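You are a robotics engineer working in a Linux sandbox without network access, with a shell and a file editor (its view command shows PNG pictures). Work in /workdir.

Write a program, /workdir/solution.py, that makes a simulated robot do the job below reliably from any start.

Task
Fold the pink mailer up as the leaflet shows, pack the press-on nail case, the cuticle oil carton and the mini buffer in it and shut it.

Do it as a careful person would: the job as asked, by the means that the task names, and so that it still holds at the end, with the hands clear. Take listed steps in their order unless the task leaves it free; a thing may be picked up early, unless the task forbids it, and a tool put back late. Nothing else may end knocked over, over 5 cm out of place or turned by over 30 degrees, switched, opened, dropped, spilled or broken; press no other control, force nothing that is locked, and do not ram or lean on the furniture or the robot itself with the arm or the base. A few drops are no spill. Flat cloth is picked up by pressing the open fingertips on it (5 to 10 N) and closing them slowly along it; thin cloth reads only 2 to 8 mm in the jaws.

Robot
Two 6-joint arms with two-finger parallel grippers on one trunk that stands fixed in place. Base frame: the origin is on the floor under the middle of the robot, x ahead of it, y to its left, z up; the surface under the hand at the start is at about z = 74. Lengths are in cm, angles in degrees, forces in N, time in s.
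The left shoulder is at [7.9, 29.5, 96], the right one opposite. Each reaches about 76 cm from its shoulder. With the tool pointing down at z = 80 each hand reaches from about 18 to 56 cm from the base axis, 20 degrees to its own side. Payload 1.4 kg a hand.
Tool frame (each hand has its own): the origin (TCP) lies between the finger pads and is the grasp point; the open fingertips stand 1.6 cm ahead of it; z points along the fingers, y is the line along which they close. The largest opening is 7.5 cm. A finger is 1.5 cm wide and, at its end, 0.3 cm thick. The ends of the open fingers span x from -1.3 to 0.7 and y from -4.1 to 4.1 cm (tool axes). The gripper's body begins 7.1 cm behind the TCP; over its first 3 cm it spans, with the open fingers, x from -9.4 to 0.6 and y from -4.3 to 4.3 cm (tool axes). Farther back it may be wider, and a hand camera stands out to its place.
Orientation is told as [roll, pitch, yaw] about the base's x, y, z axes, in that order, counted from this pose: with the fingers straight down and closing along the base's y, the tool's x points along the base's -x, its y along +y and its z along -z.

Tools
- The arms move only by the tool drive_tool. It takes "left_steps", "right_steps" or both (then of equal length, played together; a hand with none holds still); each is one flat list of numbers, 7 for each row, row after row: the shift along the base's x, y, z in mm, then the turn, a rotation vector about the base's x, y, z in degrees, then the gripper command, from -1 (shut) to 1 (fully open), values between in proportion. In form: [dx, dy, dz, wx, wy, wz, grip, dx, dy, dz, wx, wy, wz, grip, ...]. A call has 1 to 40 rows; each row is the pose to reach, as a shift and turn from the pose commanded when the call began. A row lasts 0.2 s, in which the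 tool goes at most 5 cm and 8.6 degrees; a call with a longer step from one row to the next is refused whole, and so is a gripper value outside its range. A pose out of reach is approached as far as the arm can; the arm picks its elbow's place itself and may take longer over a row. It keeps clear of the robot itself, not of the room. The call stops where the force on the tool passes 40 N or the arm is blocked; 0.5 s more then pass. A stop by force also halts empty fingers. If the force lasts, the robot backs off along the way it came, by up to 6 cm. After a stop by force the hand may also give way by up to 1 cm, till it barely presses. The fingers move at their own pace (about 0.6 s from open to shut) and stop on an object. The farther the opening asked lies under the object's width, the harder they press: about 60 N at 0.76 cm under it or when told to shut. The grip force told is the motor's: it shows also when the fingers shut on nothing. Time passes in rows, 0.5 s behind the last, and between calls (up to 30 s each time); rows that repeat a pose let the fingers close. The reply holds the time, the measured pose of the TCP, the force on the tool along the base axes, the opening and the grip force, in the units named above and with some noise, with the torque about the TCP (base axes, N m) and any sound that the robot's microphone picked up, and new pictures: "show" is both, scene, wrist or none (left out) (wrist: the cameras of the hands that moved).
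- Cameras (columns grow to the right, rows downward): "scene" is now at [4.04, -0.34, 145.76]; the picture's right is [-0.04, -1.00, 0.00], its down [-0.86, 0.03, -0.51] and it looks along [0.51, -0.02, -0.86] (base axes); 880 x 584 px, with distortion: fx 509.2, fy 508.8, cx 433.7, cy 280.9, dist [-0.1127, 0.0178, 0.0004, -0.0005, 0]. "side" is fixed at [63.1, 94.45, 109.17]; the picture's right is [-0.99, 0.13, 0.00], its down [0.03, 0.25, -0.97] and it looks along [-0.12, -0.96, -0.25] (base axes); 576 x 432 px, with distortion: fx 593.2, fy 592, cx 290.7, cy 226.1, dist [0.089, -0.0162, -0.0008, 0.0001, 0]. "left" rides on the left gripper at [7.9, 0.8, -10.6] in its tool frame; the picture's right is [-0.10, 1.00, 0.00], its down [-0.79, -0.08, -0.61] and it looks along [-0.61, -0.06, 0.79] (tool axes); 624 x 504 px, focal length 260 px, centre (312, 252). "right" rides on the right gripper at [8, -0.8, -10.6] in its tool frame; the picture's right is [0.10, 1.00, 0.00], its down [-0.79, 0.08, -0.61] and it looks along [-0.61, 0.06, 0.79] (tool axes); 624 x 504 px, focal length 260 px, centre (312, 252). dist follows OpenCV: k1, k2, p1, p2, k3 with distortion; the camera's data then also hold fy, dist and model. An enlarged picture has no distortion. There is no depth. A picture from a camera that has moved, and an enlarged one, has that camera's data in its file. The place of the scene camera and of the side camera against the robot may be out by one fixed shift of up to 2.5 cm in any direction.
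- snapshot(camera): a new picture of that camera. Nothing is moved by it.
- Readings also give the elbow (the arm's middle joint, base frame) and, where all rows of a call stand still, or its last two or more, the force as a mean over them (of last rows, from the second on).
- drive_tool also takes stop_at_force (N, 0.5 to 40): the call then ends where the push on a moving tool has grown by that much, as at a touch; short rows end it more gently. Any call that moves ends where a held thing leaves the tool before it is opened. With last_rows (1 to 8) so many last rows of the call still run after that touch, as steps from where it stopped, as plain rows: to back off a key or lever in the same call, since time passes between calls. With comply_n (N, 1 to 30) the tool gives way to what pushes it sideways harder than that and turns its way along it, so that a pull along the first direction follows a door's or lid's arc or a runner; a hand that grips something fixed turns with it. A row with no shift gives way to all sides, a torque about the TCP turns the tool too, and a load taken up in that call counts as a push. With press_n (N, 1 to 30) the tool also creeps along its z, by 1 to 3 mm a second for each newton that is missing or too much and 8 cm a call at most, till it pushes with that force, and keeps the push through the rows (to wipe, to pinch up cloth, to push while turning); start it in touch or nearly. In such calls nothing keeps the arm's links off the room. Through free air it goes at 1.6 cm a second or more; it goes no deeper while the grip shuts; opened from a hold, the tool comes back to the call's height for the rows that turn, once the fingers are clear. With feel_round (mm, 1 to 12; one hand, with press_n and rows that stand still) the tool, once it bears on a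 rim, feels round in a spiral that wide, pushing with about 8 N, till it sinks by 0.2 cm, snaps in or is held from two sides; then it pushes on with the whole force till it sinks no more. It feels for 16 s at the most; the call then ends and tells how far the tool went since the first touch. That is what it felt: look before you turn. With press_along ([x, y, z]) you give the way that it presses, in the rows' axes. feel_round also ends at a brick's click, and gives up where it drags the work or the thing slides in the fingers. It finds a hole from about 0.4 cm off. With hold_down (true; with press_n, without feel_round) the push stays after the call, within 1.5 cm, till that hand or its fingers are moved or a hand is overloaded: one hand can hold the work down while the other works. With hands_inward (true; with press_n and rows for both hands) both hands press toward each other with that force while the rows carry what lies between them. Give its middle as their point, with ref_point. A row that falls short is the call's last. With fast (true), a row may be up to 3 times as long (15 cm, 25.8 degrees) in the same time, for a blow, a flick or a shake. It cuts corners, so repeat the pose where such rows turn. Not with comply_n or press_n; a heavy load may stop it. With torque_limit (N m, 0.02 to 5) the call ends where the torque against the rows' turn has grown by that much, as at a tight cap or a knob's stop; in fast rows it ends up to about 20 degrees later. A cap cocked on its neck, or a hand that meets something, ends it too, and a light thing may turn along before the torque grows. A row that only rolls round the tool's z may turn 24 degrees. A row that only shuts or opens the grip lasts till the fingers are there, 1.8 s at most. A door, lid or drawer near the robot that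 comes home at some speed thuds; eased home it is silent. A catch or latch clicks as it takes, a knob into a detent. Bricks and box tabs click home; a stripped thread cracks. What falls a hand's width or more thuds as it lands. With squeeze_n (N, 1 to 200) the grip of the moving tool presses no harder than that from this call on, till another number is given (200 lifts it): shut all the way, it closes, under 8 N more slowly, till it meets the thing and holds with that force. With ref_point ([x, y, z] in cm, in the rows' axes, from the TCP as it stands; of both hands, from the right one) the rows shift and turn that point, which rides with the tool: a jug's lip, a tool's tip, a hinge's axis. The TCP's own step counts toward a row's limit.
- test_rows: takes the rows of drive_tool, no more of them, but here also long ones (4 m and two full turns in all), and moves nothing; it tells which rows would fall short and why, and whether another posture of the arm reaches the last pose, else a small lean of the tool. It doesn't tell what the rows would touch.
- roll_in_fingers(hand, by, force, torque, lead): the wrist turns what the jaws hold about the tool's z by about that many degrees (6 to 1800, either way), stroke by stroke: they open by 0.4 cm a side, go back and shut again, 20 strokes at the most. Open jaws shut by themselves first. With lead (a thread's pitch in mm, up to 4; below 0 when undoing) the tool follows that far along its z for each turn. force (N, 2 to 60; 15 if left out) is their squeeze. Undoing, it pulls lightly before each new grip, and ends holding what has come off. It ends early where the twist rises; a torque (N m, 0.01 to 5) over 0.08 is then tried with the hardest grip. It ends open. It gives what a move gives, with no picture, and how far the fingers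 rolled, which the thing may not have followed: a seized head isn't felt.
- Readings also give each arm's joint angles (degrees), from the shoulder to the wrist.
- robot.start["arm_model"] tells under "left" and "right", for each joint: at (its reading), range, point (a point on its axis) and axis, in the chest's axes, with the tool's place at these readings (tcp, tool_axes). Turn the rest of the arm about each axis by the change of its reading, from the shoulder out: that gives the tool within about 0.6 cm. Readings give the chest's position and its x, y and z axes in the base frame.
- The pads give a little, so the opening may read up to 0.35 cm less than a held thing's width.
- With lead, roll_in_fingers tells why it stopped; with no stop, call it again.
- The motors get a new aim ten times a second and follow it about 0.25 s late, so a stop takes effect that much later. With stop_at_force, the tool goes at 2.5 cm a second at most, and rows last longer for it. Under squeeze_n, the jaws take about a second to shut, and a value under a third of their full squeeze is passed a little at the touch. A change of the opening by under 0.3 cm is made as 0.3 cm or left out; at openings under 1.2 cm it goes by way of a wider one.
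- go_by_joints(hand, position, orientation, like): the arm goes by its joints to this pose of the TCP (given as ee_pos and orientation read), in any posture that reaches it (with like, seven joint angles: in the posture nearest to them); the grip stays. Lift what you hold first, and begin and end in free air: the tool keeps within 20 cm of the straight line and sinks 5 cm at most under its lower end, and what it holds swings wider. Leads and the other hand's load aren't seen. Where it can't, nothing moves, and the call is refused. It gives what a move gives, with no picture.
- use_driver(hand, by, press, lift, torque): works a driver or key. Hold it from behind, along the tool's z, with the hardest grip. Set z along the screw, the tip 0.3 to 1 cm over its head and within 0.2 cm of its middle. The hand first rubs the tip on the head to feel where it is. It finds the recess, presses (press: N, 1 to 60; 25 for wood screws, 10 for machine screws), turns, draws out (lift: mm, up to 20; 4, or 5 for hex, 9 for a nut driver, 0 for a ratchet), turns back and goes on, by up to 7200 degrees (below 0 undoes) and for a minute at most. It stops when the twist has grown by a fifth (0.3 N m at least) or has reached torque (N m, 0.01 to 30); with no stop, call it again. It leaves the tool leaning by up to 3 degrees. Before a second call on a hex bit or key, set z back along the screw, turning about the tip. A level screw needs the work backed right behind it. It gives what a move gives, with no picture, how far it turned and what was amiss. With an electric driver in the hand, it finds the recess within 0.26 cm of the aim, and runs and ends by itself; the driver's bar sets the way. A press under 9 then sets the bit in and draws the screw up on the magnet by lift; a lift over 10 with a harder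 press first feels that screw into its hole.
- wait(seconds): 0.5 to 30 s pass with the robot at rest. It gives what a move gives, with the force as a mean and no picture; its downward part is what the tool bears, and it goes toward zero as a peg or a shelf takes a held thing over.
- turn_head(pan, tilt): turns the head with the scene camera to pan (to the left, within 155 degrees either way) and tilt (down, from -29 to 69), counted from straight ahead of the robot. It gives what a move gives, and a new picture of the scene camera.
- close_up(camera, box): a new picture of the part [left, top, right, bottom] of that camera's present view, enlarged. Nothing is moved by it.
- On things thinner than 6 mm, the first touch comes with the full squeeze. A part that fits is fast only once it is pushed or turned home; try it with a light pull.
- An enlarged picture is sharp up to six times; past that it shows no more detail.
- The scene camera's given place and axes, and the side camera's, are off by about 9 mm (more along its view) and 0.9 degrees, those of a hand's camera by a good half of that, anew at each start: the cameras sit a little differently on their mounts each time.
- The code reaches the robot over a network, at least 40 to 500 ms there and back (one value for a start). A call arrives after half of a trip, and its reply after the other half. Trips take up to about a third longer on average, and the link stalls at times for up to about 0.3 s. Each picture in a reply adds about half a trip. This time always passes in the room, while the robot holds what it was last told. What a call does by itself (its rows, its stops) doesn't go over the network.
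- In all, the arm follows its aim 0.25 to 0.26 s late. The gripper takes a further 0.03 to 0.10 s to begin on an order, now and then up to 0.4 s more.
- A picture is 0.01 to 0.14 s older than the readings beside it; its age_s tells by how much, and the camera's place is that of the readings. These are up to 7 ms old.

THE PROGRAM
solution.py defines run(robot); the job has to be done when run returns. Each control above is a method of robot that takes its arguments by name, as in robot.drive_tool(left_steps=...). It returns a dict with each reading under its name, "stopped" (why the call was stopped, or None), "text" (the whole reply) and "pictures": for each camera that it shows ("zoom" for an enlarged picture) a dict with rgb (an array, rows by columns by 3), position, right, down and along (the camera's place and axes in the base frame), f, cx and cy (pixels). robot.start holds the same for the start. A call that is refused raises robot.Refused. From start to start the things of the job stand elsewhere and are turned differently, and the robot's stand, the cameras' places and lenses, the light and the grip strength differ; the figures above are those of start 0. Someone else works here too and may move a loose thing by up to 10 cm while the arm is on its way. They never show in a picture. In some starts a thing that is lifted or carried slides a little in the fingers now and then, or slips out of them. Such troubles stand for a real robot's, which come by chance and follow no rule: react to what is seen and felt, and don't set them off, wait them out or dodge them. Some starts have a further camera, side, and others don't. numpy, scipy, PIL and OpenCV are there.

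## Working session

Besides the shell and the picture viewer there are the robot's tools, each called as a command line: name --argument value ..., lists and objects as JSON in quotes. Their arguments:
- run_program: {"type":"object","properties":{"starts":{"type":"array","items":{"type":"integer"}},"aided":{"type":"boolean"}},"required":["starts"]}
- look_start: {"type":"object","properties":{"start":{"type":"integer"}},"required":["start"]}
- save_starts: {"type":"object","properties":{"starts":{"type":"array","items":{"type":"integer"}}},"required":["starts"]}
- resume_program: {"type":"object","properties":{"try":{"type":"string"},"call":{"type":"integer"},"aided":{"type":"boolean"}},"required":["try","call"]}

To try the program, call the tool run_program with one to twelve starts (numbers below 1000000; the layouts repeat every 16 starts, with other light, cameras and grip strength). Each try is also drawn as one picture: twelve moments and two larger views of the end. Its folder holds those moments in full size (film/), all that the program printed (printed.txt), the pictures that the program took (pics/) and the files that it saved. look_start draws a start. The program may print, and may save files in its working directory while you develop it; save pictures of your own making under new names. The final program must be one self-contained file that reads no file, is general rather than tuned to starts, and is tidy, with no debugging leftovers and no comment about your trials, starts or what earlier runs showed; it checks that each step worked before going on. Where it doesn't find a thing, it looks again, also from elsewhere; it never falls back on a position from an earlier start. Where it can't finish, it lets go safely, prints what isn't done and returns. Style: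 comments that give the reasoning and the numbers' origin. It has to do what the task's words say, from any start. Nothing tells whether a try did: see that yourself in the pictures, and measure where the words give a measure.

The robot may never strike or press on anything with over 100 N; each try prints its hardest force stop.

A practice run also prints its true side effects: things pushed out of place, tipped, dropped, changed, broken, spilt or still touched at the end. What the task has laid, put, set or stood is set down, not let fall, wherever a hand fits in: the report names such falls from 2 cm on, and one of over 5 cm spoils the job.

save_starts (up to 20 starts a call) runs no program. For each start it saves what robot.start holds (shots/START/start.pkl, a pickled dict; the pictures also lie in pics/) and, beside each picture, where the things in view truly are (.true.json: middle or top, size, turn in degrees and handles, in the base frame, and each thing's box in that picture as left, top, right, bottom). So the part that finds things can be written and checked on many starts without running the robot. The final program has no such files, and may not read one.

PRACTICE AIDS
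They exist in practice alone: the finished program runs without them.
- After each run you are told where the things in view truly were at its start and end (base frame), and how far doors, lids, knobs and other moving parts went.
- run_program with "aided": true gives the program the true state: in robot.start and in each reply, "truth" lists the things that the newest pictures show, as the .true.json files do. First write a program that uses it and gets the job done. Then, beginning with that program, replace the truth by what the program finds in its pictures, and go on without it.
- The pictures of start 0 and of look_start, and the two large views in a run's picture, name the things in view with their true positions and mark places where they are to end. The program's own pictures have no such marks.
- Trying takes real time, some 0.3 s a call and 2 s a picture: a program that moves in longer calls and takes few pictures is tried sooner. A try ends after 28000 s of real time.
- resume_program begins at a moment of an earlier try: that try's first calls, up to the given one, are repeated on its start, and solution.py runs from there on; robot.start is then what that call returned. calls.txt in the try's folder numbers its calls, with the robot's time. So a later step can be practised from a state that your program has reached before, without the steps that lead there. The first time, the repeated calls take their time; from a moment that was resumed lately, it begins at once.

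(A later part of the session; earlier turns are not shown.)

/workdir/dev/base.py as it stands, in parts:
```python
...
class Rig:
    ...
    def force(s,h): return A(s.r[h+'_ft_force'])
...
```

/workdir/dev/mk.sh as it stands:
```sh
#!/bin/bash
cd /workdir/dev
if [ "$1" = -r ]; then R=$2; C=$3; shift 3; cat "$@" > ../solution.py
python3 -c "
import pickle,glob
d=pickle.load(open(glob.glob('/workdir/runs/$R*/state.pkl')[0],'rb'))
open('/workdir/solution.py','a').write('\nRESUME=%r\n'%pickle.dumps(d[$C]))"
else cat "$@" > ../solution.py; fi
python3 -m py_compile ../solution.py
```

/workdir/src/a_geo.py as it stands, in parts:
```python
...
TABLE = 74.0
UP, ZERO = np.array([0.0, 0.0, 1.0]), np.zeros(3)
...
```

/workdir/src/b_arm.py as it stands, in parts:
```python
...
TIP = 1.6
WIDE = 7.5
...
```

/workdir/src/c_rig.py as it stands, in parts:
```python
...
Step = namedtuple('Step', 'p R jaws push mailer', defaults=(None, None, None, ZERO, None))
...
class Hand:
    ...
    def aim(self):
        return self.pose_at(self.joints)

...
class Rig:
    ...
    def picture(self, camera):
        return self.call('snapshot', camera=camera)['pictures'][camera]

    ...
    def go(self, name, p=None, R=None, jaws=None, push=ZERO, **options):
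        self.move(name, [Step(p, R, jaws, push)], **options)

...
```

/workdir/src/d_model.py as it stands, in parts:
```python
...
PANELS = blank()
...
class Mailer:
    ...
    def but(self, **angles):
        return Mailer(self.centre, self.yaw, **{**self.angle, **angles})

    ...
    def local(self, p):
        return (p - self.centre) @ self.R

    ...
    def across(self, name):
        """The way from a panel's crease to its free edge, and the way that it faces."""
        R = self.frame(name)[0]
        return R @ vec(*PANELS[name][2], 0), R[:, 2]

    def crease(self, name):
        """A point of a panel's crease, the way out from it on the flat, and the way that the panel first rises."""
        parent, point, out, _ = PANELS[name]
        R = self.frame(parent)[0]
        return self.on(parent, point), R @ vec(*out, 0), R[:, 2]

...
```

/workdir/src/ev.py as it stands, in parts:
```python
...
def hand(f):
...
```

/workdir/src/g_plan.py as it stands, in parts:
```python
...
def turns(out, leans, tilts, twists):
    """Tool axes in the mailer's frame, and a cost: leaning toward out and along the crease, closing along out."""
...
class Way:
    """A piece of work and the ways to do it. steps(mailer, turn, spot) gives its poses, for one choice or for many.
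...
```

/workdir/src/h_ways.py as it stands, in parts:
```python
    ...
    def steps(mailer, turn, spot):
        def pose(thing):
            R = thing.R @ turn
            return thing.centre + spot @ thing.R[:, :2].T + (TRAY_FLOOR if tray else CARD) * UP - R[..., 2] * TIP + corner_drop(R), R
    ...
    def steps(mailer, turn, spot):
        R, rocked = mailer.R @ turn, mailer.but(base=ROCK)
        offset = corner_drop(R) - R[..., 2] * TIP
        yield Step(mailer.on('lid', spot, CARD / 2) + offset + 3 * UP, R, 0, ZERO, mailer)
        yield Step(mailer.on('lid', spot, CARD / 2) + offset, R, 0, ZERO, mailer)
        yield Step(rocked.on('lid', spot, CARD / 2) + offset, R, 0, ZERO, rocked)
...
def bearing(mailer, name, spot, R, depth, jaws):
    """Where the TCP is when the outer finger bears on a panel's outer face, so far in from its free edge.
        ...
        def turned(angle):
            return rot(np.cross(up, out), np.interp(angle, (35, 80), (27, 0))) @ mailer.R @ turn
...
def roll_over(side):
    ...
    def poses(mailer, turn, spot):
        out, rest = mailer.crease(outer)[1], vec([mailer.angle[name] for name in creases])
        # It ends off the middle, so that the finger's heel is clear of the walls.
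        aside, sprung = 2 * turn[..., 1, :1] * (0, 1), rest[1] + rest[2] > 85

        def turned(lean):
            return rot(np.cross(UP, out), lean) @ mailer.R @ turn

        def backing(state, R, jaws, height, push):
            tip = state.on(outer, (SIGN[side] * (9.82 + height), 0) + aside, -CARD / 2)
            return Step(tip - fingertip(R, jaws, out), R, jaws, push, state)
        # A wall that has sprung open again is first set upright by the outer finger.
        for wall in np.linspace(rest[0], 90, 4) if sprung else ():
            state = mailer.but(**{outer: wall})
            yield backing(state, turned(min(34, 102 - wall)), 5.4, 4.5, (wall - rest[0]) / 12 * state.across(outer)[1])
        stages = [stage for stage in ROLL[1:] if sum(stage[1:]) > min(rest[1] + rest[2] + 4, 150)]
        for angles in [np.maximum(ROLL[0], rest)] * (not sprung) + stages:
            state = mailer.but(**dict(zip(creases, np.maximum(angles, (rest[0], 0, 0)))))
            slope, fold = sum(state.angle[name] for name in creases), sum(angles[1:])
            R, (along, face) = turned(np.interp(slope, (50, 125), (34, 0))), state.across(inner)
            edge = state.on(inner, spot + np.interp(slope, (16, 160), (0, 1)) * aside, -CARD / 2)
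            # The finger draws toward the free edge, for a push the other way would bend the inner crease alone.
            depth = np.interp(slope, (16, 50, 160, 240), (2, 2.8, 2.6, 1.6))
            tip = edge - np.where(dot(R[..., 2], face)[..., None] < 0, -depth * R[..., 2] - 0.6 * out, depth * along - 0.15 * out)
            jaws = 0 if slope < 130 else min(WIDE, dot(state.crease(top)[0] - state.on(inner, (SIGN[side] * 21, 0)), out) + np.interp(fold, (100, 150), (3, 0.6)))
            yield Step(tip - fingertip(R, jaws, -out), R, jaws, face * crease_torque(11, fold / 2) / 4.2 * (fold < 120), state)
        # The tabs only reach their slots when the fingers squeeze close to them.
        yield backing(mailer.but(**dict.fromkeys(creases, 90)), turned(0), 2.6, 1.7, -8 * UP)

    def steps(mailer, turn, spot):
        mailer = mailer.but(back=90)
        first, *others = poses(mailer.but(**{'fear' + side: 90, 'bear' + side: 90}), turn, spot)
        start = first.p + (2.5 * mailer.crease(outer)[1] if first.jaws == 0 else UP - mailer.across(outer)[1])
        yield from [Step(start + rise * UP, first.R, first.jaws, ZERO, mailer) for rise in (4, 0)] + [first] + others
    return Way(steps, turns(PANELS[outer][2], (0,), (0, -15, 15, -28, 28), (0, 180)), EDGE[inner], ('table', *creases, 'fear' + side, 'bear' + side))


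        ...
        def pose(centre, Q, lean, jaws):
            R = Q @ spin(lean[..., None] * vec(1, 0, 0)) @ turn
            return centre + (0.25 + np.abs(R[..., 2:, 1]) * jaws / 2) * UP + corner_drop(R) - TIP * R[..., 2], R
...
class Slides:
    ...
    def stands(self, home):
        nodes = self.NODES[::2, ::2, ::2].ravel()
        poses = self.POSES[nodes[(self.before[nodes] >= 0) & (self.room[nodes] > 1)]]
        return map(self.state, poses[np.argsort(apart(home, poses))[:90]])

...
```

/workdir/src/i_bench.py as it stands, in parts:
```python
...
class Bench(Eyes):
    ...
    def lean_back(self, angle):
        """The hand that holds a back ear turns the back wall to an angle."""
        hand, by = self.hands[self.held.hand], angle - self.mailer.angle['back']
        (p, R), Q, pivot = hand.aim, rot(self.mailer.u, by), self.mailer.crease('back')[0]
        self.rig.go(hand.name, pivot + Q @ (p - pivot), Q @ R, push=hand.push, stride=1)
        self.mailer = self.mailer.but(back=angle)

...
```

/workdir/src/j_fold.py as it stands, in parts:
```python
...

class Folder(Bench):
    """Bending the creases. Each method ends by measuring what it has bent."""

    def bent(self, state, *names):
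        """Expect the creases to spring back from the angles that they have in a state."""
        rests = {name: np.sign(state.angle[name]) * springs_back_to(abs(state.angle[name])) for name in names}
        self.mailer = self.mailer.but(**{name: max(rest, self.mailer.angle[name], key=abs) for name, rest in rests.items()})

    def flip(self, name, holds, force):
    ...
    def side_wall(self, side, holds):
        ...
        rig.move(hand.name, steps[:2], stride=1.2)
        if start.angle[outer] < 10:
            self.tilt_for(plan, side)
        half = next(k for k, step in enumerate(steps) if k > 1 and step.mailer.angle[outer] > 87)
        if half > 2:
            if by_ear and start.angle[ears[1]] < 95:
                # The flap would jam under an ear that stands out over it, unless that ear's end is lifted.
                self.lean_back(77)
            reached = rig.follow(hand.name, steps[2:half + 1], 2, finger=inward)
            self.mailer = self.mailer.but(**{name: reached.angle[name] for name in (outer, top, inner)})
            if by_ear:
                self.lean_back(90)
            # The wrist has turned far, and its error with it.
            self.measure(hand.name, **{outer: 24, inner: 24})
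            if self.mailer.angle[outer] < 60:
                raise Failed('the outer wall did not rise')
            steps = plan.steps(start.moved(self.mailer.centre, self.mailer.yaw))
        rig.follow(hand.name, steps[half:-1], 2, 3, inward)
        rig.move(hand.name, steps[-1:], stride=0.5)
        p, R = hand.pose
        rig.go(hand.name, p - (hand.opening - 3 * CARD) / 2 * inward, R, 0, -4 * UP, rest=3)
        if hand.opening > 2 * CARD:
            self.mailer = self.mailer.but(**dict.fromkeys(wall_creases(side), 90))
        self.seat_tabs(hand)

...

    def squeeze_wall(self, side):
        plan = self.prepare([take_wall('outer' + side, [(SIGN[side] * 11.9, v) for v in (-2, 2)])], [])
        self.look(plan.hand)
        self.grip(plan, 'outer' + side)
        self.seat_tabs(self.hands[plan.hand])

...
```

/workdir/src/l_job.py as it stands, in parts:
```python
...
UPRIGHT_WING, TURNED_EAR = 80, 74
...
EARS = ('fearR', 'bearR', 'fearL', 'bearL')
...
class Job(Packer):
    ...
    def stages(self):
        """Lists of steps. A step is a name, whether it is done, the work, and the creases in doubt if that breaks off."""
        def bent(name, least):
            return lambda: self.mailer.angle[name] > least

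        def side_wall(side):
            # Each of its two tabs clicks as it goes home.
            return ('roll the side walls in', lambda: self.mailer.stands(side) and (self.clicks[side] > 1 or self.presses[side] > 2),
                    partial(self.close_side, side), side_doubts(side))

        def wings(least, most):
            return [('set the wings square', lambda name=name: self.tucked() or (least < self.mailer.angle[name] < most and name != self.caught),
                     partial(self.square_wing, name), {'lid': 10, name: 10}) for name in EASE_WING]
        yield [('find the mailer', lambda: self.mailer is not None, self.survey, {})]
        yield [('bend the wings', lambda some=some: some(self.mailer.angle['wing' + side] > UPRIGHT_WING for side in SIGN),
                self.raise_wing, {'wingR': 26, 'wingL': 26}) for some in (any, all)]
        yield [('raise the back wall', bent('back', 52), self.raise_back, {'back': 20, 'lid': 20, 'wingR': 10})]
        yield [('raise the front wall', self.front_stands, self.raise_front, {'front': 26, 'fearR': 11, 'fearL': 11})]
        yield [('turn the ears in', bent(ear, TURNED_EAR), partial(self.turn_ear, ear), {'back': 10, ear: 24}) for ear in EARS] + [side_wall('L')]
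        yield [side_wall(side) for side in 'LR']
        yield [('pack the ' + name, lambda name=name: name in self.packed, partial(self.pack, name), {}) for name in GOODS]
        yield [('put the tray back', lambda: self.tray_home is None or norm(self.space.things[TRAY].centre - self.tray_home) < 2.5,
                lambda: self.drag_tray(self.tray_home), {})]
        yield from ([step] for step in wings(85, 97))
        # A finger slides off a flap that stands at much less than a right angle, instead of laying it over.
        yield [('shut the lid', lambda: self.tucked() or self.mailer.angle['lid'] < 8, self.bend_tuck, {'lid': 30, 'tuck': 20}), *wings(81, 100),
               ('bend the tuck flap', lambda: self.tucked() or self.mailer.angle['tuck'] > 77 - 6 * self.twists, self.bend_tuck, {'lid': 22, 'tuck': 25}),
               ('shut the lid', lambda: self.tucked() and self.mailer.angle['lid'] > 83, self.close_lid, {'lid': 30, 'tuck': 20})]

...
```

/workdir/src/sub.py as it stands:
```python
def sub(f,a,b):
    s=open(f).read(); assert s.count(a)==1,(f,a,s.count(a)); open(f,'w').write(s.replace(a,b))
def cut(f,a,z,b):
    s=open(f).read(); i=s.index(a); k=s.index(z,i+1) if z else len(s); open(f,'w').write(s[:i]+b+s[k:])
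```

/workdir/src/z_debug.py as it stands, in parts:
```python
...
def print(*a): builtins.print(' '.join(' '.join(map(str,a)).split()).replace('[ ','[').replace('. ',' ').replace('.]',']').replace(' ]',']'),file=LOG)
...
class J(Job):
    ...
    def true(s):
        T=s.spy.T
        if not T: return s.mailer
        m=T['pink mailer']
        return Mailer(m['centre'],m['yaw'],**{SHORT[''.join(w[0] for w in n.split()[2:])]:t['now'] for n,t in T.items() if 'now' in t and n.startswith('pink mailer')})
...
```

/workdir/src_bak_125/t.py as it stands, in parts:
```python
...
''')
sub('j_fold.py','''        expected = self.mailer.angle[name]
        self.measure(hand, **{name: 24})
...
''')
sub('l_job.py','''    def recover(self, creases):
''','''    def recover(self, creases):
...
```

```bash
cd /workdir; cd src; grep -h " o0\.[1-9]" /workdir/runs/130_start36/trace.txt | awk '{print $1,$2,$(NF-1),$NF}' | awk '{printf "%s ", $0; if (NR%8==0) print ""}' | tail -6; echo; grep -E "^ ?(56[89]|57[0-5])\b" /workdir/runs/130_start36/calls.txt | cut -c1-200;  ./lg 130_start35 505 554 | cut -c1-220
```

```text
350 l o0.2 g51.3 351 l o0.2 g51.1 377 l o0.2 g51.4 378 l o0.2 g51.1 405 r o0.2 g50.7 406 r o0.2 g51.6 417 r o0.2 g51.1 418 r o0.2 g51.1 
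430 r o0.2 g51.0 431 r o0.2 g51.0 477 r o0.2 g51.3 478 r o0.23 g50.9 483 r o0.2 g51.0 488 r o0.2 g50.4 489 r o0.2 g51.2 504 r o0.23 g51.2 
519 r o0.2 g50.9 520 r o0.2 g50.6 521 r o0.2 g50.9 535 r o0.2 g50.9 536 r o0.2 g50.9 547 r o0.2 g51.0 548 r o0.2 g51.5 553 r o0.2 g51.5 
561 r o0.2 g51.1 570 l o0.88 g36.7 571 l o0.88 g36.3 572 l o0.88 g36.8 573 l o0.88 g36.7 574 l o0.88 g35.9 588 r o0.2 g50.2 589 r o0.2 g50.5 
600 l o0.23 g51.3 601 l o0.23 g51.0 636 r o0.2 g50.6 637 r o0.2 g51.3 647 r o0.23 g51.3 656 r o0.2 g51.4 657 r o0.2 g50.9 658 r o0.2 g50.8 
670 r o0.2 g50.9 671 r o0.2 g51.3 683 r o0.23 g50.9 692 r o0.2 g51.2 693 r o0.2 g51.3 694 r o0.2 g51.0 
568 1460.7 s snapshot
569 1462.5 s drive_tool
570 1464.2 s drive_tool
571 1465.9 s drive_tool
572 1467.5 s drive_tool
573 1469.0 s drive_tool
574 1470.5 s drive_tool
575 1472.1 s drive_tool
513 measure r 0.6 outerR~87/90 topR~37/52 innerR~38/12 
513-518 follow outerR 90/89 topR 99/98 innerR 52/56 [0.3 0.5 4.6] {topR=98 innerR=56}
>> 525 stopped in row 2 (right hand): the force on the tool passed its limit at 47 N (the readings are from after the stop); the commanded pose is now
Trying to roll the side walls in: the right hand stopped: stopped in row 2 (right hand): the force on the tool passed its limit at 47 N (the readings 
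>> 537 left joint 4 at its end (1 is at the shoulder); short by 1.1 cm and 0.0 degrees)
541 stock front~90/90 back~90/88 outerR~90/90 {lid=-63 topR=78 innerR=101 x=42.8 y=-15.4}
== 541 roll the side walls in 2004s
541 PLAN press_top 2.5 r [9.2 0] z[0 0 -1] x[-1 -0 0]
>> 549 heard: click, click
554 stock front~90/90 back~90/89 outerR~90/90 {back=89 topR=88 innerR=91}
== 554 pack the press-on nail case 2033s
```

```bash
cd /workdir/src; awk '$1>=519 && $1<=528' /workdir/runs/130_start35/trace.txt; cat k_pack.py | sed -n '60,180p'
```

```text
519 r tip[8.6 -1.3 1.7] lag[0 -0.6 0.1] [-1 -0 1] push[0 0 -8] F[0 1 9] o2.65 g4.1
520 r tip[9.4 -1.3 1.7] lag[0 -0 0.1] [0 -0 -1] push[0 0 -4] F[-3 2 8] o0.86 g43.2
521 r tip[9.4 -1.3 1.7] lag[0 0 -0] [-0 0 -0] push[0 0 -10] F[-2 -2 14] o0.86 g42.7
522 r tip[9.4 -1.3 1.7] lag[0 0 -0] [0 0 -0] push[0 0 -12] F[-2 -7 17] o0.85 g43.4
523 r tip[9.4 -1.3 1.7] lag[0 0 -0] [0 0 -0] push[0 0 -13] F[-2 -7 18] o0.85 g42.0
524 r tip[9.4 -1.3 1.7] lag[0 0 -0] [0 0 -0] push[0 0 -14] F[-2 -5 18] o0.85 g42.5
525 r tip[9.4 -1.6 0.6] lag[0 0 0] [0 -0 -0] push[0 0 0] F[0 -1 3] o2.75 g0.0
526 r tip[9.4 -1.5 0.6] lag[-0 -0 -0] [-0 0 0] push[0 0 0] F[0 -1 3] o2.75 g0.1
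527 r tip[9.5 -1.5 0.6] lag[-0 -0 0] [-0 0 0] push[0 0 0] F[-0 -2 3] o2.75 g0.1
528 r tip[9.5 -1.5 0.6] lag[0 0 -0] [0 0 0] push[0 0 0] F[0 -1 3] o2.75 g0.1
        if self.mailer.gap('base', thing.centre) < 0.5 and ((np.abs(u).max() < 8.6 and v.min() > -4.2) or not self.can_pick(thing)):
            self.packed[name] = self.mailer.local(thing.centre)
        return thing

    def drag_tray(self, goal):
        """Fingertips pull the tray by its floor, as nearly from ahead of its middle as they can, so that it keeps its turn."""
        tray = self.space.things[TRAY]
        spots, heading = vec(list(product((-5, -2.5, 0, 2.5, 5), np.arange(-8, 8.1, 4 / 3)))), (unit(goal - tray.centre) @ tray.R)[:2]
        spots = spots[np.argsort(np.abs(spots @ (-heading[1], heading[0])) - 0.3 * spots @ heading)[:22]]
        plan = self.prepare([press_on(spots, 10, [tray.moved(p, tray.yaw) for p in np.linspace(tray.centre, goal, 3)], tray)], [])
        if not self.look_at(plan.hand, tray, 3):
            raise Failed('the tray is not where it was')
        steps = plan.steps(self.mailer)
        self.touch_down(plan.hand, *steps[1:3])
        self.rig.move(plan.hand, steps[3:], stride=1.2)
        self.held = plan
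        self.find_goods()

    def can_pick(self, thing):
        plan = choose(self.space, self.mailer, [pick_and_put(thing)], [])
        return plan and plan.room > 0.8

    def fetch_tray(self, name, radius):
        """Draw the tray no farther than brings one of the goods within a radius of a shoulder."""
        things, table = self.space.things, self.space.table
        tray, thing = things[TRAY], things[name]
        self.tray_home = tray.centre if self.tray_home is None else self.tray_home

        def cost(shift):
            X = np.concatenate([tray.underside() + k * shift for k in (0.5, 1)])
            room = min(table.map.read(table.free, X).min(), table.map.read(table.inside, X).min() + 1,
                       *[self.mailer.gap(panel, X + UP).min() - 5 for panel in PANELS])
            reach = min(norm((thing.centre + shift - foot)[:2]) for foot in FOOT.values())
            return norm(shift) + 4 * max(reach - radius, 0) + 20 * max(1 - room, 0)
        shift = min(vec(list(product(range(-30, 11, 2), range(-20, 21, 2), (0,)))), key=cost)
        if norm(shift) < 2 or tray.gap(thing.centre) > 0:
            raise Failed(f'no hand gets at the {name}')
        self.drag_tray(tray.centre + shift)

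    def goals_for(self, name):
        u, v, yaw = PLACES[name]
        sides = [np.sign(self.packed[CASE][0] * PLACES[CASE][0])] if CASE in self.packed else (1, -1)
        return [(side * u, v, yaw + half) for side in sides for half in (0, 180)]

    def lower(self, name, step, offsets, push):
        """Come down to a pose by way of offsets from it. Friction sends the hand sideways as it sets off, so it is put right at each."""
        hand = self.hands[name]
        self.rig.move(name, [Step(step.p + offsets[0], step.R)], stride=0.8)
        for offset in offsets[1:]:
            lack = np.clip(step.p + offset - hand.pose[0], (-1.4, -1.4, -4), 1.4)
            self.rig.go(name, hand.aim[0] + lack, push=-push * UP * (offset is offsets[-1]), stride=0.4)

    def pick(self, plan, thing):
        """Gives the pose in which the jaws closed."""
        rig, hand, steps = self.rig, self.hands[plan.hand], plan.steps(self.mailer)
        seen = self.look_at(hand.name, thing, 3)
        rig.move(hand.name, steps[1:2], stride=1.5)
        if not self.look_at(hand.name, thing, 2 if seen else 3):
            raise Failed(f'the {thing.name} is not where it was')
        self.lower(hand.name, steps[2], [2.3 * UP, 1.8 * UP, ZERO], 3)
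        if self.feel(hand.name, thing.centre[2], 1.0) < -1.3:
            raise Failed(f'a finger came down on the {thing.name}')
        rig.go(hand.name, hand.aim[0] + (steps[3].p[2] + 0.1 - hand.aim[0][2]) * UP)
        rig.go(hand.name, jaws=0, squeeze_n=SOFT_GRIP, rest=4)
        if np.abs(hand.opening - thing.size[1:]).min() > 0.7:
            raise Failed(f'the jaws missed the {thing.name}')
        p, R = hand.pose
        self.space.things.pop(thing.name, None)
        self.space.loads[hand.name] = (thing.underside() - p) @ R
        rig.go(hand.name, p + 2.8 * UP, stride=0.8)
        return p, R

    def put(self, plan, thing, p, R):
        hand, steps = self.hands[plan.hand], plan.steps(self.mailer)
        # It stays low until it is beside the mailer, so that it would not fall far.
        beside = self.mailer.at(19 * np.sign(self.mailer.local(p)[0]), -1, steps[5].p[2] - TABLE)
        if self.space.room(hand.name, beside[None], steps[4].R[None], hand.opening, self.mailer)[0] > 1 and norm(p - self.mailer.centre) > 22:
            self.travel(hand.name, beside, steps[4].R)
        self.travel(hand.name, steps[4].p, steps[4].R)
        self.look(hand.name)
        off = (self.in_hand(hand.name, thing, p, R).centre - p) @ R - (thing.centre - steps[3].p) @ steps[3].R
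        step = Step(steps[6].p - steps[6].R @ (off * (1, 0, 1)), steps[6].R)
        self.rig.go(hand.name, step.p + 7.2 * UP, step.R)
        self.set_down(hand.name, step, SNUG * self.mailer.v * (thing.name == CARTON))

    def set_down(self, name, step, aside=ZERO):
        """Lower what a hand holds until it bears on what is under it, and only then let go."""
        rig, hand = self.rig, self.hands[name]
        self.lower(name, step, [3.2 * UP, 2.2 * UP] + [0.8 * UP, 0.7 * UP + aside] * bool(aside.any()) + [aside], 2.5)
        if hand.pose[0][2] > step.p[2] + 2.3:
            raise Failed('what the hand holds has caught on something')
        rig.go(name, jaws=hand.opening + 1.0, push=-1.5 * UP, rest=2)
        self.space.loads = {}
        rig.go(name, hand.aim[0] + 8 * UP, stride=1)

    def pack(self, name):
        self.find_goods()
        thing = self.space.things.get(name)
        if not thing or self.mailer.gap('base', thing.centre) < 0.5:
            thing = self.look_in(name)
        if name in self.packed:
            return
        way = pick_and_put(thing, self.goals_for(name))
        if self.mailer.gap('base', thing.centre) > 0.5:
            if not self.can_pick(thing):
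                return self.fetch_tray(name, 49)
            if best_stand(self.space, self.mailer, FOR_PACKING, [({}, [way], [])])[0] < -2:
                return self.fetch_tray(name, 44)
            self.stand(FOR_PACKING, [({}, [way], [])])
        plan = self.prepare([way], [])
        p, R = self.pick(plan, thing)
        try:
            self.put(plan, thing, p, R)
        except Failed:
            if self.space.loads and self.hands[plan.hand].opening > 1:
                self.travel(plan.hand, p + 3.2 * UP, R)
                self.set_down(plan.hand, Step(p, R))
            raise
        self.look_in(name)
```

```bash
cd /workdir/src; cat mk.sh; cat > x3.py <<'E'
def fine(s,tag=''):
    s.rig.picture('left'); A=s.true().angle; h=s.hands['left']
    print('  ',s.spy.n,tag,*[f'{k}={A[k]:.1f}' for k in ('outerL','topL','innerL','front','back','fearL','bearL')],s.mailer.local(h.pose[0]+TIP*h.pose[1][:,2]),h.opening,s.spy.g['left'],(h.force@s.mailer.R).round())
_sw=J.side_wall
def side_wall(s,side,holds):
    m0=s.rig.move
    def move(name,*a,**k):
        m0(name,*a,**k)
        if name=='left' and s.mailer.angle['outerL']>60: fine(s,str(k.get('squeeze_n','')))
    s.rig.move=move
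    _sw(s,side,holds)
J.side_wall=side_wall
def seat_tabs(s,hand):
    rig=s.rig; p,R=hand.pose; c=rig.clicks
    for squeeze in (10, 6, 3.5, 2):
        rig.go(hand.name, p, R, push=-(15 - squeeze / 2) * UP, squeeze_n=squeeze, stride=1, rest=2)
    z=(p+TIP*R[:,2])[2]-TABLE
    for h,seq in ((2.6,((8,2),(8,12),(8,20),(4,20))),(2.6,((200,2),(14,14),(10,22),(6,22),(3,20))),(3.6,((200,2),(20,14),(14,22),(10,22),(6,22)))):
        if rig.clicks>c+1: break
        rig.go(hand.name,*hand.pose)
        rig.go(hand.name,jaws=1.8,squeeze_n=200,rest=2)
        q=hand.pose[0]+(h-z+p[2]-hand.pose[0][2])*UP
        rig.go(hand.name,q,R)
        for sq,push in seq: rig.go(hand.name,q,R,0,-push*UP,squeeze_n=sq,stride=1,rest=3)
    raise Quit
J.seat_tabs=seat_tabs
E
./mk.sh -r 130_start37 343 -d 'TRIES=2; MAX_TIME=1500' x3.py
```

```text
#!/bin/bash
# mk.sh            final program;   mk.sh [-r RUN CALL] -d 'python settings' [extra files]   debug build
cd /workdir/src
R=; if [ "$1" = -r ]; then R=$2; C=$3; shift 3; fi
cat [a-p]_*.py > ../solution.py
if [ "$1" = -d ]; then cat z_debug.py >> ../solution.py; echo "$2" >> ../solution.py; shift 2; [ -n "$1" ] && cat "$@" >> ../solution.py; fi
[ -n "$R" ] && python3 -c "
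import pickle,glob
d=pickle.load(open(glob.glob('/workdir/runs/$R/state.pkl')[0],'rb'))
open('/workdir/solution.py','a').write('\nRESUME=%r\n'%d[$C])"
python3 -m py_compile ../solution.py
```

resume_program --try "130_start37" --call 343 --aided true

```text
start 37: the program ran to its end; ended at 851 s after 104 calls; force stops 0; side effects: nail mailer right back ear is still touched; nail mailer left side is still touched; nail mailer left inner is still touched; picture: runs/131_start37/film.png
truly, at the start (base frame, cm): pink mailer middle [30.6, -13.9, 74.1], turned -106.0 degrees; press-on nail case middle [59.9, 16.3, 75.2], turned -45.0 degrees; pink mailer inside top [30.9, -14.0, 74.3], turned -106.0 degrees; cuticle oil carton middle [54.8, 11.3, 75.2], turned -45.0 degrees; mini buffer middle [50.8, 7.3, 75.2], turned -45.0 degrees; pink mailer left inner wall middle [36.1, 5.2, 74.1], turned to 0.0 degrees (shut 90.0, open 0.0); pink mailer left wall top middle [35.1, 2.0, 74.1], turned to 0.0 degrees (shut 90.0, open 0.0); pink mailer left outer wall middle [34.2, -1.4, 74.1], turned to -0.0 degrees (shut 90.0, open 0.0); pink mailer left front ear middle [25.3, 0.2, 74.1], turned to -0.0 degrees (shut 90.0, open 0.0); pink mailer front wall middle [21.9, -11.4, 74.1], turned to 0.0 degrees (shut 90.0, open 0.0); cream order tray middle [55.7, 12.1, 74.6], turned -45.0 degrees; pink mailer right outer wall middle [27.0, -26.4, 74.1], turned to -0.0 degrees (shut 90.0, open 0.0); pink mailer back wall middle [39.3, -16.4, 74.1], turned to -0.0 degrees (shut 90.0, open 0.0); pink mailer right front ear middle [18.6, -23.1, 74.1], turned to -0.0 degrees (shut 90.0, open 0.0); pink mailer left back ear middle [42.5, -4.7, 74.1], turned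 to 0.0 degrees (shut 90.0, open 0.0); pink mailer right back ear middle [35.8, -28.0, 74.1], turned to 0.0 degrees (shut 90.0, open 0.0)
truly, at the end (base frame, cm): pink mailer middle [40.4, -12.9, 74.1], turned -80.0 degrees; press-on nail case middle [59.9, 16.3, 75.2], turned -45.0 degrees; pink mailer inside top [40.8, -12.8, 74.3], turned -80.0 degrees; cuticle oil carton middle [54.8, 11.3, 75.2], turned -45.0 degrees; mini buffer middle [50.8, 7.3, 75.2], turned -45.0 degrees; pink mailer left front ear middle [35.2, -4.1, 77.4], turned to 89.7 degrees (shut 90.0, open 0.0); pink mailer right back ear middle [45.2, -21.9, 77.1], turned to 86.8 degrees (shut 90.0, open 0.0); pink mailer left outer wall middle [38.7, -3.2, 77.3], turned to 90.1 degrees (shut 90.0, open 0.0); pink mailer left inner wall middle [38.8, -3.8, 77.6], turned to 112.4 degrees (shut 90.0, open 0.0); pink mailer left wall top middle [38.8, -3.6, 80.6], turned to 67.5 degrees (shut 90.0, open 0.0); pink mailer right outer wall middle [42.6, -25.7, 74.2], turned to 0.3 degrees (shut 90.0, open 0.0); pink mailer right front ear middle [38.5, -22.9, 77.4], turned to 89.1 degrees (shut 90.0, open 0.0); pink mailer left back ear middle [41.9, -3.0, 77.1], turned to 89.6 degrees (shut 90.0, open 0.0); pink mailer right wall top middle [43.2, -29.2, 74.2], turned to 0.0 degrees (shut 90.0, open 0.0); pink mailer front wall middle [34.3, -14.0, 77.3], turned to 84.4 degrees (shut 90.0, open 0.0); pink mailer back wall middle [46.1, -11.9, 77.3], turned to 91.3 degrees (shut 90.0, open 0.0)
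truly, parts that move: pink mailer left inner wall turns from 90 (shut) to 0 (open) degrees: 0 at the start, -2.1 to 115.1 on the way, 112.4 at the end; pink mailer left wall top turns from 90 (shut) to 0 (open) degrees: 0 at the start, -2.3 to 74.1 on the way, 67.5 at the end; pink mailer left outer wall turns from 90 (shut) to 0 (open) degrees: -0 at the start, -2.9 to 91.6 on the way, 90.1 at the end; pink mailer left front ear turns from 90 (shut) to 0 (open) degrees: -0 at the start, -50.7 to 172 on the way, 89.7 at the end; pink mailer front wall turns from 90 (shut) to 0 (open) degrees: 0 at the start, 0 to 152.8 on the way, 84.4 at the end; pink mailer right outer wall turns from 90 (shut) to 0 (open) degrees: -0 at the start, -0 to 7.5 on the way, 0.3 at the end; pink mailer back wall turns from 90 (shut) to 0 (open) degrees: -0 at the start, -0 to 139.5 on the way, 91.3 at the end; pink mailer right front ear turns from 90 (shut) to 0 (open) degrees: -0 at the start, -43.6 to 172 on the way, 89.1 at the end
447 6 outerL=90.1 topL=67.5 innerL=112.4 front=84.4 back=91.3 fearL=89.7 bearL=89.6 [-10.4 -1.9 2.2] 0.93 8.9 [5 1 12]
```

```bash
cd /workdir/src; ./lg 131_start37 | tail -32 | cut -c1-200 | sed 's/outerL=//; s/topL=//; s/innerL=//'
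```

```text
386 89.4 72.4 72.1 front=84.5 back=91.3 fearL=89.7 bearL=90.0 [-8.6 -1.3 3.2] 4.86 0.5 [-4 -4 3]
388 89.3 73.1 84.6 front=84.5 back=91.3 fearL=89.7 bearL=90.0 [-8.8 -1.4 2.4] 3.29 0.4 [0 0 3]
380-389 follow outerL 90/89 topL 99/73 innerL 52/85 [0.5 0.3 3.4] {fearL=90 bearL=90 89 73 85}
391 89.0 74.1 93.4 front=84.5 back=91.3 fearL=89.7 bearL=89.5 [-9.1 -1.8 1.3] 2.58 0.2 [0 0 7]
393 90.1 67.2 112.8 front=84.5 back=91.3 fearL=89.6 bearL=89.6 [-9.7 -1.6 1.4] 0.84 58.8 [7 4 4]
395 10 90.1 67.3 112.6 front=84.5 back=91.3 fearL=89.7 bearL=89.7 [-9.8 -1.6 1.3] 0.89 12.9 [-6 -4 11]
397 6 90.1 67.4 112.5 front=84.5 back=91.3 fearL=89.7 bearL=89.7 [-9.8 -1.6 1.2] 0.91 7.3 [-6 -4 13]
399 3.5 90.1 67.4 112.5 front=84.5 back=91.3 fearL=89.7 bearL=89.7 [-9.8 -1.6 1.2] 0.91 6.9 [-2 -1 12]
401 2 90.1 67.5 112.5 front=84.5 back=91.3 fearL=89.7 bearL=89.7 [-9.8 -1.6 1.2] 0.93 6.4 [-5 -2 13]
403 90.1 67.5 112.5 front=84.5 back=91.3 fearL=89.7 bearL=89.7 [-9.7 -1.5 1.3] 0.91 5.9 [-4 -3 1]
405 200 89.8 66.5 108.9 front=84.5 back=91.3 fearL=89.7 bearL=89.6 [-9.6 -1.5 1.4] 1.82 0.3 [0 -0 0]
407 89.5 64.5 107.3 front=84.5 back=91.3 fearL=89.7 bearL=89.5 [-9.4 -1.3 2.3] 1.82 0.7 [-1 0 -5]
409 8 90.3 65.9 114.0 front=84.5 back=91.3 fearL=89.8 bearL=89.8 [-9.7 -1.3 2.3] 0.89 11.1 [0 -0 0]
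411 8 90.2 65.9 114.0 front=84.5 back=91.3 fearL=89.8 bearL=89.8 [-9.8 -1.5 2.1] 0.89 11.5 [5 2 4]
413 8 90.2 66.4 113.5 front=84.5 back=91.4 fearL=89.8 bearL=89.7 [-9.9 -1.6 1.9] 0.91 12.2 [6 3 13]
415 4 90.2 66.7 113.2 front=84.5 back=91.4 fearL=89.7 bearL=89.7 [-10 -1.6 1.7] 0.93 7.4 [3 3 11]
417 90.1 66.8 113.1 front=84.5 back=91.4 fearL=89.7 bearL=89.7 [-9.7 -1.4 1.8] 0.91 6.2 [-7 -5 2]
419 200 89.8 65.9 109.4 front=84.5 back=91.4 fearL=89.7 bearL=89.6 [-9.6 -1.5 1.8] 1.82 0.6 [-0 -0 0]
421 89.7 65.0 108.5 front=84.5 back=91.4 fearL=89.7 bearL=89.5 [-9.6 -1.5 2.1] 1.82 0.4 [1 -0 -4]
423 200 90.2 65.8 114.2 front=84.5 back=91.4 fearL=89.7 bearL=89.7 [-9.7 -1.6 2.3] 0.84 59.0 [4 3 0]
425 14 90.2 65.8 114.1 front=84.5 back=91.4 fearL=89.7 bearL=89.7 [-9.9 -1.8 2.1] 0.89 14.6 [-0 -1 7]
427 10 90.2 66.2 113.7 front=84.5 back=91.4 fearL=89.7 bearL=89.7 [-9.9 -1.8 2] 0.89 12.4 [2 1 15]
429 6 90.1 66.9 113.0 front=84.5 back=91.3 fearL=89.7 bearL=89.7 [-10 -2 1.2] 0.91 7.3 [2 1 11]
431 3 90.1 67.0 112.9 front=84.5 back=91.3 fearL=89.7 bearL=89.7 [-10 -2 1.2] 0.91 6.9 [-2 -1 10]
433 90.1 67.0 112.9 front=84.5 back=91.3 fearL=89.7 bearL=89.7 [-9.8 -1.8 1.3] 0.91 7.0 [-0 -1 5]
435 200 90.1 66.9 112.5 front=84.5 back=91.4 fearL=89.7 bearL=89.6 [-10.1 -1.8 1.3] 1.81 0.1 [4 2 4]
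437 89.6 61.8 109.1 front=84.5 back=91.3 fearL=89.7 bearL=89.5 [-9.7 -1.7 3.6] 1.82 0.7 [7 5 -2]
439 200 90.2 64.7 115.1 front=84.4 back=91.3 fearL=89.7 bearL=89.7 [-10 -1.7 3.6] 0.84 59.0 [7 4 1]
441 20 90.2 64.7 115.1 front=84.4 back=91.3 fearL=89.8 bearL=89.7 [-10.2 -1.9 3.4] 0.87 19.4 [6 3 10]
443 14 90.2 65.7 114.2 front=84.4 back=91.3 fearL=89.7 bearL=89.7 [-10.4 -1.9 3.2] 0.89 12.3 [2 2 17]
445 10 90.1 66.6 113.3 front=84.4 back=91.3 fearL=89.7 bearL=89.7 [-10.4 -1.9 3.2] 0.89 13.3 [2 1 16]
447 6 90.1 67.5 112.4 front=84.4 back=91.3 fearL=89.7 bearL=89.6 [-10.4 -1.9 2.2] 0.93 8.9 [5 1 12]
```

```bash
cd /workdir/src; ./lg 131_start37 | grep -E "^ *3(79|8[0-5]) " | cut -c1-200; grep -h "follow outerL 90" /workdir/runs/125_start{24,28,31,16,18}/log.txt | cut -c1-170;  grep -h "follow outerR 9" /workdir/runs/125_start{25,27,28}/log.txt /workdir/runs/130*/log.txt| cut -c1-130
```

```text
380 measure l 0.8 fearR~101/89 fearL~104/94 bearL~91/101 outerL~85/91 topL~36/52 innerL~36/10 {back=92 bearR=89 fearL=94 bearL=101 topL=52 x=40.5}
382 outerL=90.3 topL=66.8 innerL=41.5 front=84.9 back=91.5 fearL=89.8 bearL=90.1 [-10.1 -2.8 6.9] 7.47 0.0 [-8 -6 6]
384 outerL=90.0 topL=68.1 innerL=52.6 front=84.5 back=91.4 fearL=89.7 bearL=90.0 [-8.4 -1.7 5.2] 6.57 0.1 [-4 -5 3]
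501-507 follow outerL 90/90 topL 99/59 innerL 52/97 [-3.4 -0.6 4.6] {fearL=91 bearL=90 outerL=90 topL=59 innerL=97 TILT 1}
533-536 follow outerL 90/88 [-7.8 -3.2 7.9] {back=78 bearR=89 fearL=92 bearL=118 outerL=88 x=36.9 yaw=-80}
568-571 follow outerL 90/87 [-7.6 -4.4 9.1] {back=79 bearR=89 fearL=92 bearL=122 outerL=87 topL=38 innerL=67 x=38.7}
604-607 follow outerL 90/91 [-7.9 -4.9 7.9] {back=79 bearR=90 fearL=93 bearL=132 outerL=91 topL=39 innerL=64 x=40.2}
640-643 follow outerL 90/90 [-7.5 -3.6 7.4] {back=79 bearR=89 fearL=92 bearL=125 outerL=90 innerL=66 x=41.7 yaw=-81}
399-404 follow outerL 90/89 topL 99/98 innerL 52/57 [0.6 0.3 5.4] {front=86 fearL=90 bearL=89 topL=98 innerL=57}
491-496 follow outerL 90/90 topL 99/99 innerL 52/56 [1.8 1.6 4.5] {topL=99 innerL=56}
405-410 follow outerL 90/90 topL 99/99 innerL 52/54 [0.2 0.7 5.3] {fearL=90 topL=99 innerL=54}
338-343 follow outerL 90/90 topL 99/99 innerL 50/54 [2.1 0.5 4.4] {topL=99 innerL=54}
438-443 follow outerR 90/89 topR 99/98 innerR 52/54 [0.8 -0.4 4.8] {fearR=90 topR=98 innerR=54}
462-468 follow outerR 90/90 topR 99/99 innerR 50/58 [-0.8 2.1 3.8] {fearR=90 topR=99 innerR=58}
458-464 follow outerR 90/90 topR 99/99 innerR 52/56 [-0.8 0.3 3.2] {topR=99 innerR=56}
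546-551 follow outerR 90/90 topR 99/98 innerR 52/54 [0.8 1.7 4.8] {front=88 fearR=92 topR=98 innerR=54}
451-456 follow outerR 90/89 topR 99/98 innerR 52/57 [-0.6 0.4 4.1] {fearR=90 topR=98 innerR=57}
513-518 follow outerR 90/89 topR 99/98 innerR 52/56 [0.3 0.5 4.6] {topR=98 innerR=56}
420-425 follow outerR 90/90 topR 99/98 innerR 52/56 [-0.4 1.5 4.1] {topR=98 innerR=56}
435-440 follow outerR 90/89 topR 99/98 innerR 50/54 [-0.8 0.5 4.8] {topR=98 innerR=54}
563-568 follow outerR 90/90 topR 99/99 innerR 52/58 [-0.3 0.9 3.1] {topR=99 innerR=58}
522-528 follow outerR 90/90 topR 99/99 innerR 50/53 [-1.4 1.4 4.6] {fearR=94 topR=99 innerR=53}
540-545 follow outerR 90/90 topR 99/99 innerR 52/59 [-0.1 0.1 4.8] {fearR=92 topR=99 innerR=59}
560-566 follow outerR 90/90 topR 99/99 innerR 52/55 [-2 2.3 4.3] {fearR=94 topR=99 innerR=55}
```

```bash
cd /workdir/src; grep -h -B1 "follow outerL 90" /workdir/runs/125_start24/log.txt | head -1 | cut -c1-260; python3 - <<'E'
from sub import *
cut('h_ways.py',"        # A wall that has sprung open again is first","        stages = [stage for","""        # A wall that has sprung open again is first set upright by the outer finger, while the inner one stays over its flap.
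        if sprung:
            for wall in np.linspace(rest[0], 86, 4):
                state, R, jaws = mailer.but(**{outer: wall}), turned(np.clip(90 - wall, 38, 60)), np.interp(wall, (74, 86), (WIDE, 4.8))
                p = bearing(state, outer, PANELS[top][1] + aside, R, 1.8, jaws)
                yield Step(p, R, jaws, (wall - rest[0]) / 12 * state.across(outer)[1], state)
            yield backing(mailer.but(**{outer: 90}), turned(12), 4.8, 4.5, -3 * out)
""")
cut('h_ways.py',"        start = first.p + (2.5 * mailer.crease(outer)[1]","    return Way(steps, turns(PANELS[outer][2]","""        gap, above = (2.5, UP) if first.jaws == 0 else (1.1, -first.R[..., 2])
        start = first.p + gap * mailer.crease(outer)[1]
        yield from [Step(start + rise * above, first.R, first.jaws, ZERO, mailer) for rise in (4, 0)] + [first] + others
""")
sub('j_fold.py',"2, finger=inward)","2, finger=-inward if steps[2].jaws else inward)")
sub('j_fold.py',"""                self.lean_back(90)
""","""                # Even a degree past upright, the back wall's corner would stand under the side wall's top.
                self.lean_back(UPRIGHT_BACK)
""")
sub('j_fold.py',"class Folder(Bench):","UPRIGHT_BACK = 87\n\n\nclass Folder(Bench):")
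sub('j_fold.py',"R, 0, -4 * UP, rest=3)","R, 0, -4 * UP, rest=5)")
cut('j_fold.py',"        p, R = hand.pose\n        with suppress(Failed):\n            for squeeze","    def squeeze_wall","""        rig, clicks, (p, R) = self.rig, self.rig.clicks, hand.pose
        for again in (False, True):
            with suppress(Failed):
                if again:
                    # The fingers may have stood on the base, or the grip may not have eased.
                    rig.go(hand.name, jaws=1.8, squeeze_n=200, rest=2)
                    rig.go(hand.name, p + 0.5 * UP, R)
                    rig.go(hand.name, jaws=0, rest=4)
                    p, R = hand.pose
                for squeeze in (10, 6, 3.5, 2):
                    rig.go(hand.name, p, R, push=-(15 - squeeze / 2) * UP, squeeze_n=squeeze, stride=1, rest=2)
            rig.go(hand.name, *hand.pose, push=-4 * UP)
            if rig.clicks > clicks:
                break
        rig.go(hand.name, jaws=2.8, squeeze_n=200, rest=2)
        rig.go(hand.name, hand.aim[0] - 8 * R[:, 2])

""")
sub('l_job.py',"""        yield [('turn the ears in', bent(ear, TURNED_EAR), partial(self.turn_ear, ear), {'back': 10, ear: 24}) for ear in EARS] + [side_wall('L')]""",
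"""        yield [('turn the ears in', lambda ear=ear: self.mailer.angle[ear] > TURNED_EAR or self.mailer.stands('L'),
                partial(self.turn_ear, ear), {'back': 10, ear: 24}) for ear in EARS] + [side_wall('L')]""")
sub('l_job.py',"""        def bent(name, least):
            return lambda: self.mailer.angle[name] > least

""","")
sub('l_job.py',"bent('back', 52), self.raise_back","lambda: self.mailer.angle['back'] > 52, self.raise_back")
E
cat > x3.py <<'E'
_sw=J.side_wall
def side_wall(s,side,holds):
    global UPRIGHT_BACK
    UPRIGHT_BACK=87 if getattr(s,'once',0) else 90
    s.once=1
    _sw(s,side,holds)
J.side_wall=side_wall
E
./mk.sh -r 130_start37 343 -d 'TRIES=3; MAX_TIME=900; STOP_AT="pack"' x3.py
```

```text
501 measure l by0.8 [0.8 0.4 -0.4][-1 -1 2] bearL~92/108 outerL~91/91 innerL~28/16 d[0.3 0.1]-1 {back=91 fearL=94 topL=34 yaw=-85}
```

resume_program --try "130_start37" --call 343 --aided true

```text
start 37: the program ran to its end; ended at 1008 s after 155 calls; force stops 0; side effects: none; picture: runs/132_start37/film.png
truly, at the start (base frame, cm): pink mailer middle [30.6, -13.9, 74.1], turned -106.0 degrees; press-on nail case middle [59.9, 16.3, 75.2], turned -45.0 degrees; pink mailer inside top [30.9, -14.0, 74.3], turned -106.0 degrees; cuticle oil carton middle [54.8, 11.3, 75.2], turned -45.0 degrees; mini buffer middle [50.8, 7.3, 75.2], turned -45.0 degrees; pink mailer left inner wall middle [36.1, 5.2, 74.1], turned to 0.0 degrees (shut 90.0, open 0.0); pink mailer left wall top middle [35.1, 2.0, 74.1], turned to 0.0 degrees (shut 90.0, open 0.0); pink mailer left outer wall middle [34.2, -1.4, 74.1], turned to -0.0 degrees (shut 90.0, open 0.0); pink mailer left front ear middle [25.3, 0.2, 74.1],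 turned to -0.0 degrees (shut 90.0, open 0.0); pink mailer front wall middle [21.9, -11.4, 74.1], turned to 0.0 degrees (shut 90.0, open 0.0); cream order tray middle [55.7, 12.1, 74.6], turned -45.0 degrees; pink mailer right outer wall middle [27.0, -26.4, 74.1], turned to -0.0 degrees (shut 90.0, open 0.0); pink mailer back wall middle [39.3, -16.4, 74.1], turned to -0.0 degrees (shut 90.0, open 0.0); pink mailer right front ear middle [18.6, -23.1, 74.1], turned to -0.0 degrees (shut 90.0, open 0.0); pink mailer left back ear middle [42.5, -4.7, 74.1], turned to 0.0 degrees (shut 90.0, open 0.0); pink mailer right back ear middle [35.8, -28.0, 74.1], turned to 0.0 degrees (shut 90.0, open 0.0)
truly, at the end (base frame, cm): pink mailer middle [40.9, -14.3, 74.2], turned -72.0 degrees; press-on nail case middle [59.9, 16.3, 75.2], turned -45.0 degrees; pink mailer inside top [41.3, -14.2, 74.3], turned -72.0 degrees; cuticle oil carton middle [54.8, 11.3, 75.2], turned -45.0 degrees; mini buffer middle [50.8, 7.3, 75.2], turned -45.0 degrees; mailer leaflet middle [47.8, -51.9, 87.3], turned -141.0 degrees; pink mailer right front ear middle [40.5, -24.5, 77.4], turned to 89.1 degrees (shut 90.0, open 0.0); pink mailer right inner wall middle [47.2, -33.2, 74.2], turned to 0.0 degrees (shut 90.0, open 0.0); pink mailer right wall top middle [46.1, -29.9, 74.2], turned to 0.0 degrees (shut 90.0, open 0.0); pink mailer right back ear middle [48.8, -21.9, 78.1], turned to 83.6 degrees (shut 90.0, open 0.0); pink mailer right outer wall middle [45.0, -26.6, 74.2], turned to 0.4 degrees (shut 90.0, open 0.0)
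truly, parts that move: pink mailer left inner wall turns from 90 (shut) to 0 (open) degrees: 0 at the start, -2.1 to 116.6 on the way, 69.8 at the end; pink mailer left wall top turns from 90 (shut) to 0 (open) degrees: 0 at the start, -2.3 to 72 on the way, 40.4 at the end; pink mailer left outer wall turns from 90 (shut) to 0 (open) degrees: -0 at the start, -3.3 to 91.4 on the way, 64.4 at the end; pink mailer left front ear turns from 90 (shut) to 0 (open) degrees: -0 at the start, -0 to 104.3 on the way, 88.3 at the end; pink mailer front wall turns from 90 (shut) to 0 (open) degrees: 0 at the start, 0 to 84.9 on the way, 84.7 at the end; pink mailer right outer wall turns from 90 (shut) to 0 (open) degrees: -0 at the start, -0 to 7.2 on the way, 0.4 at the end; pink mailer back wall turns from 90 (shut) to 0 (open) degrees: -0 at the start, -0 to 91.8 on the way, 60.8 at the end; pink mailer right front ear turns from 90 (shut) to 0 (open) degrees: -0 at the start, -0 to 89.5 on the way, 89.1 at the end
Not done: roll the side walls in, pack the press-on nail case, pack the cuticle oil carton, pack the mini buffer, put the tray back, set the wings square, shut the lid, bend the tuck flap.
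```

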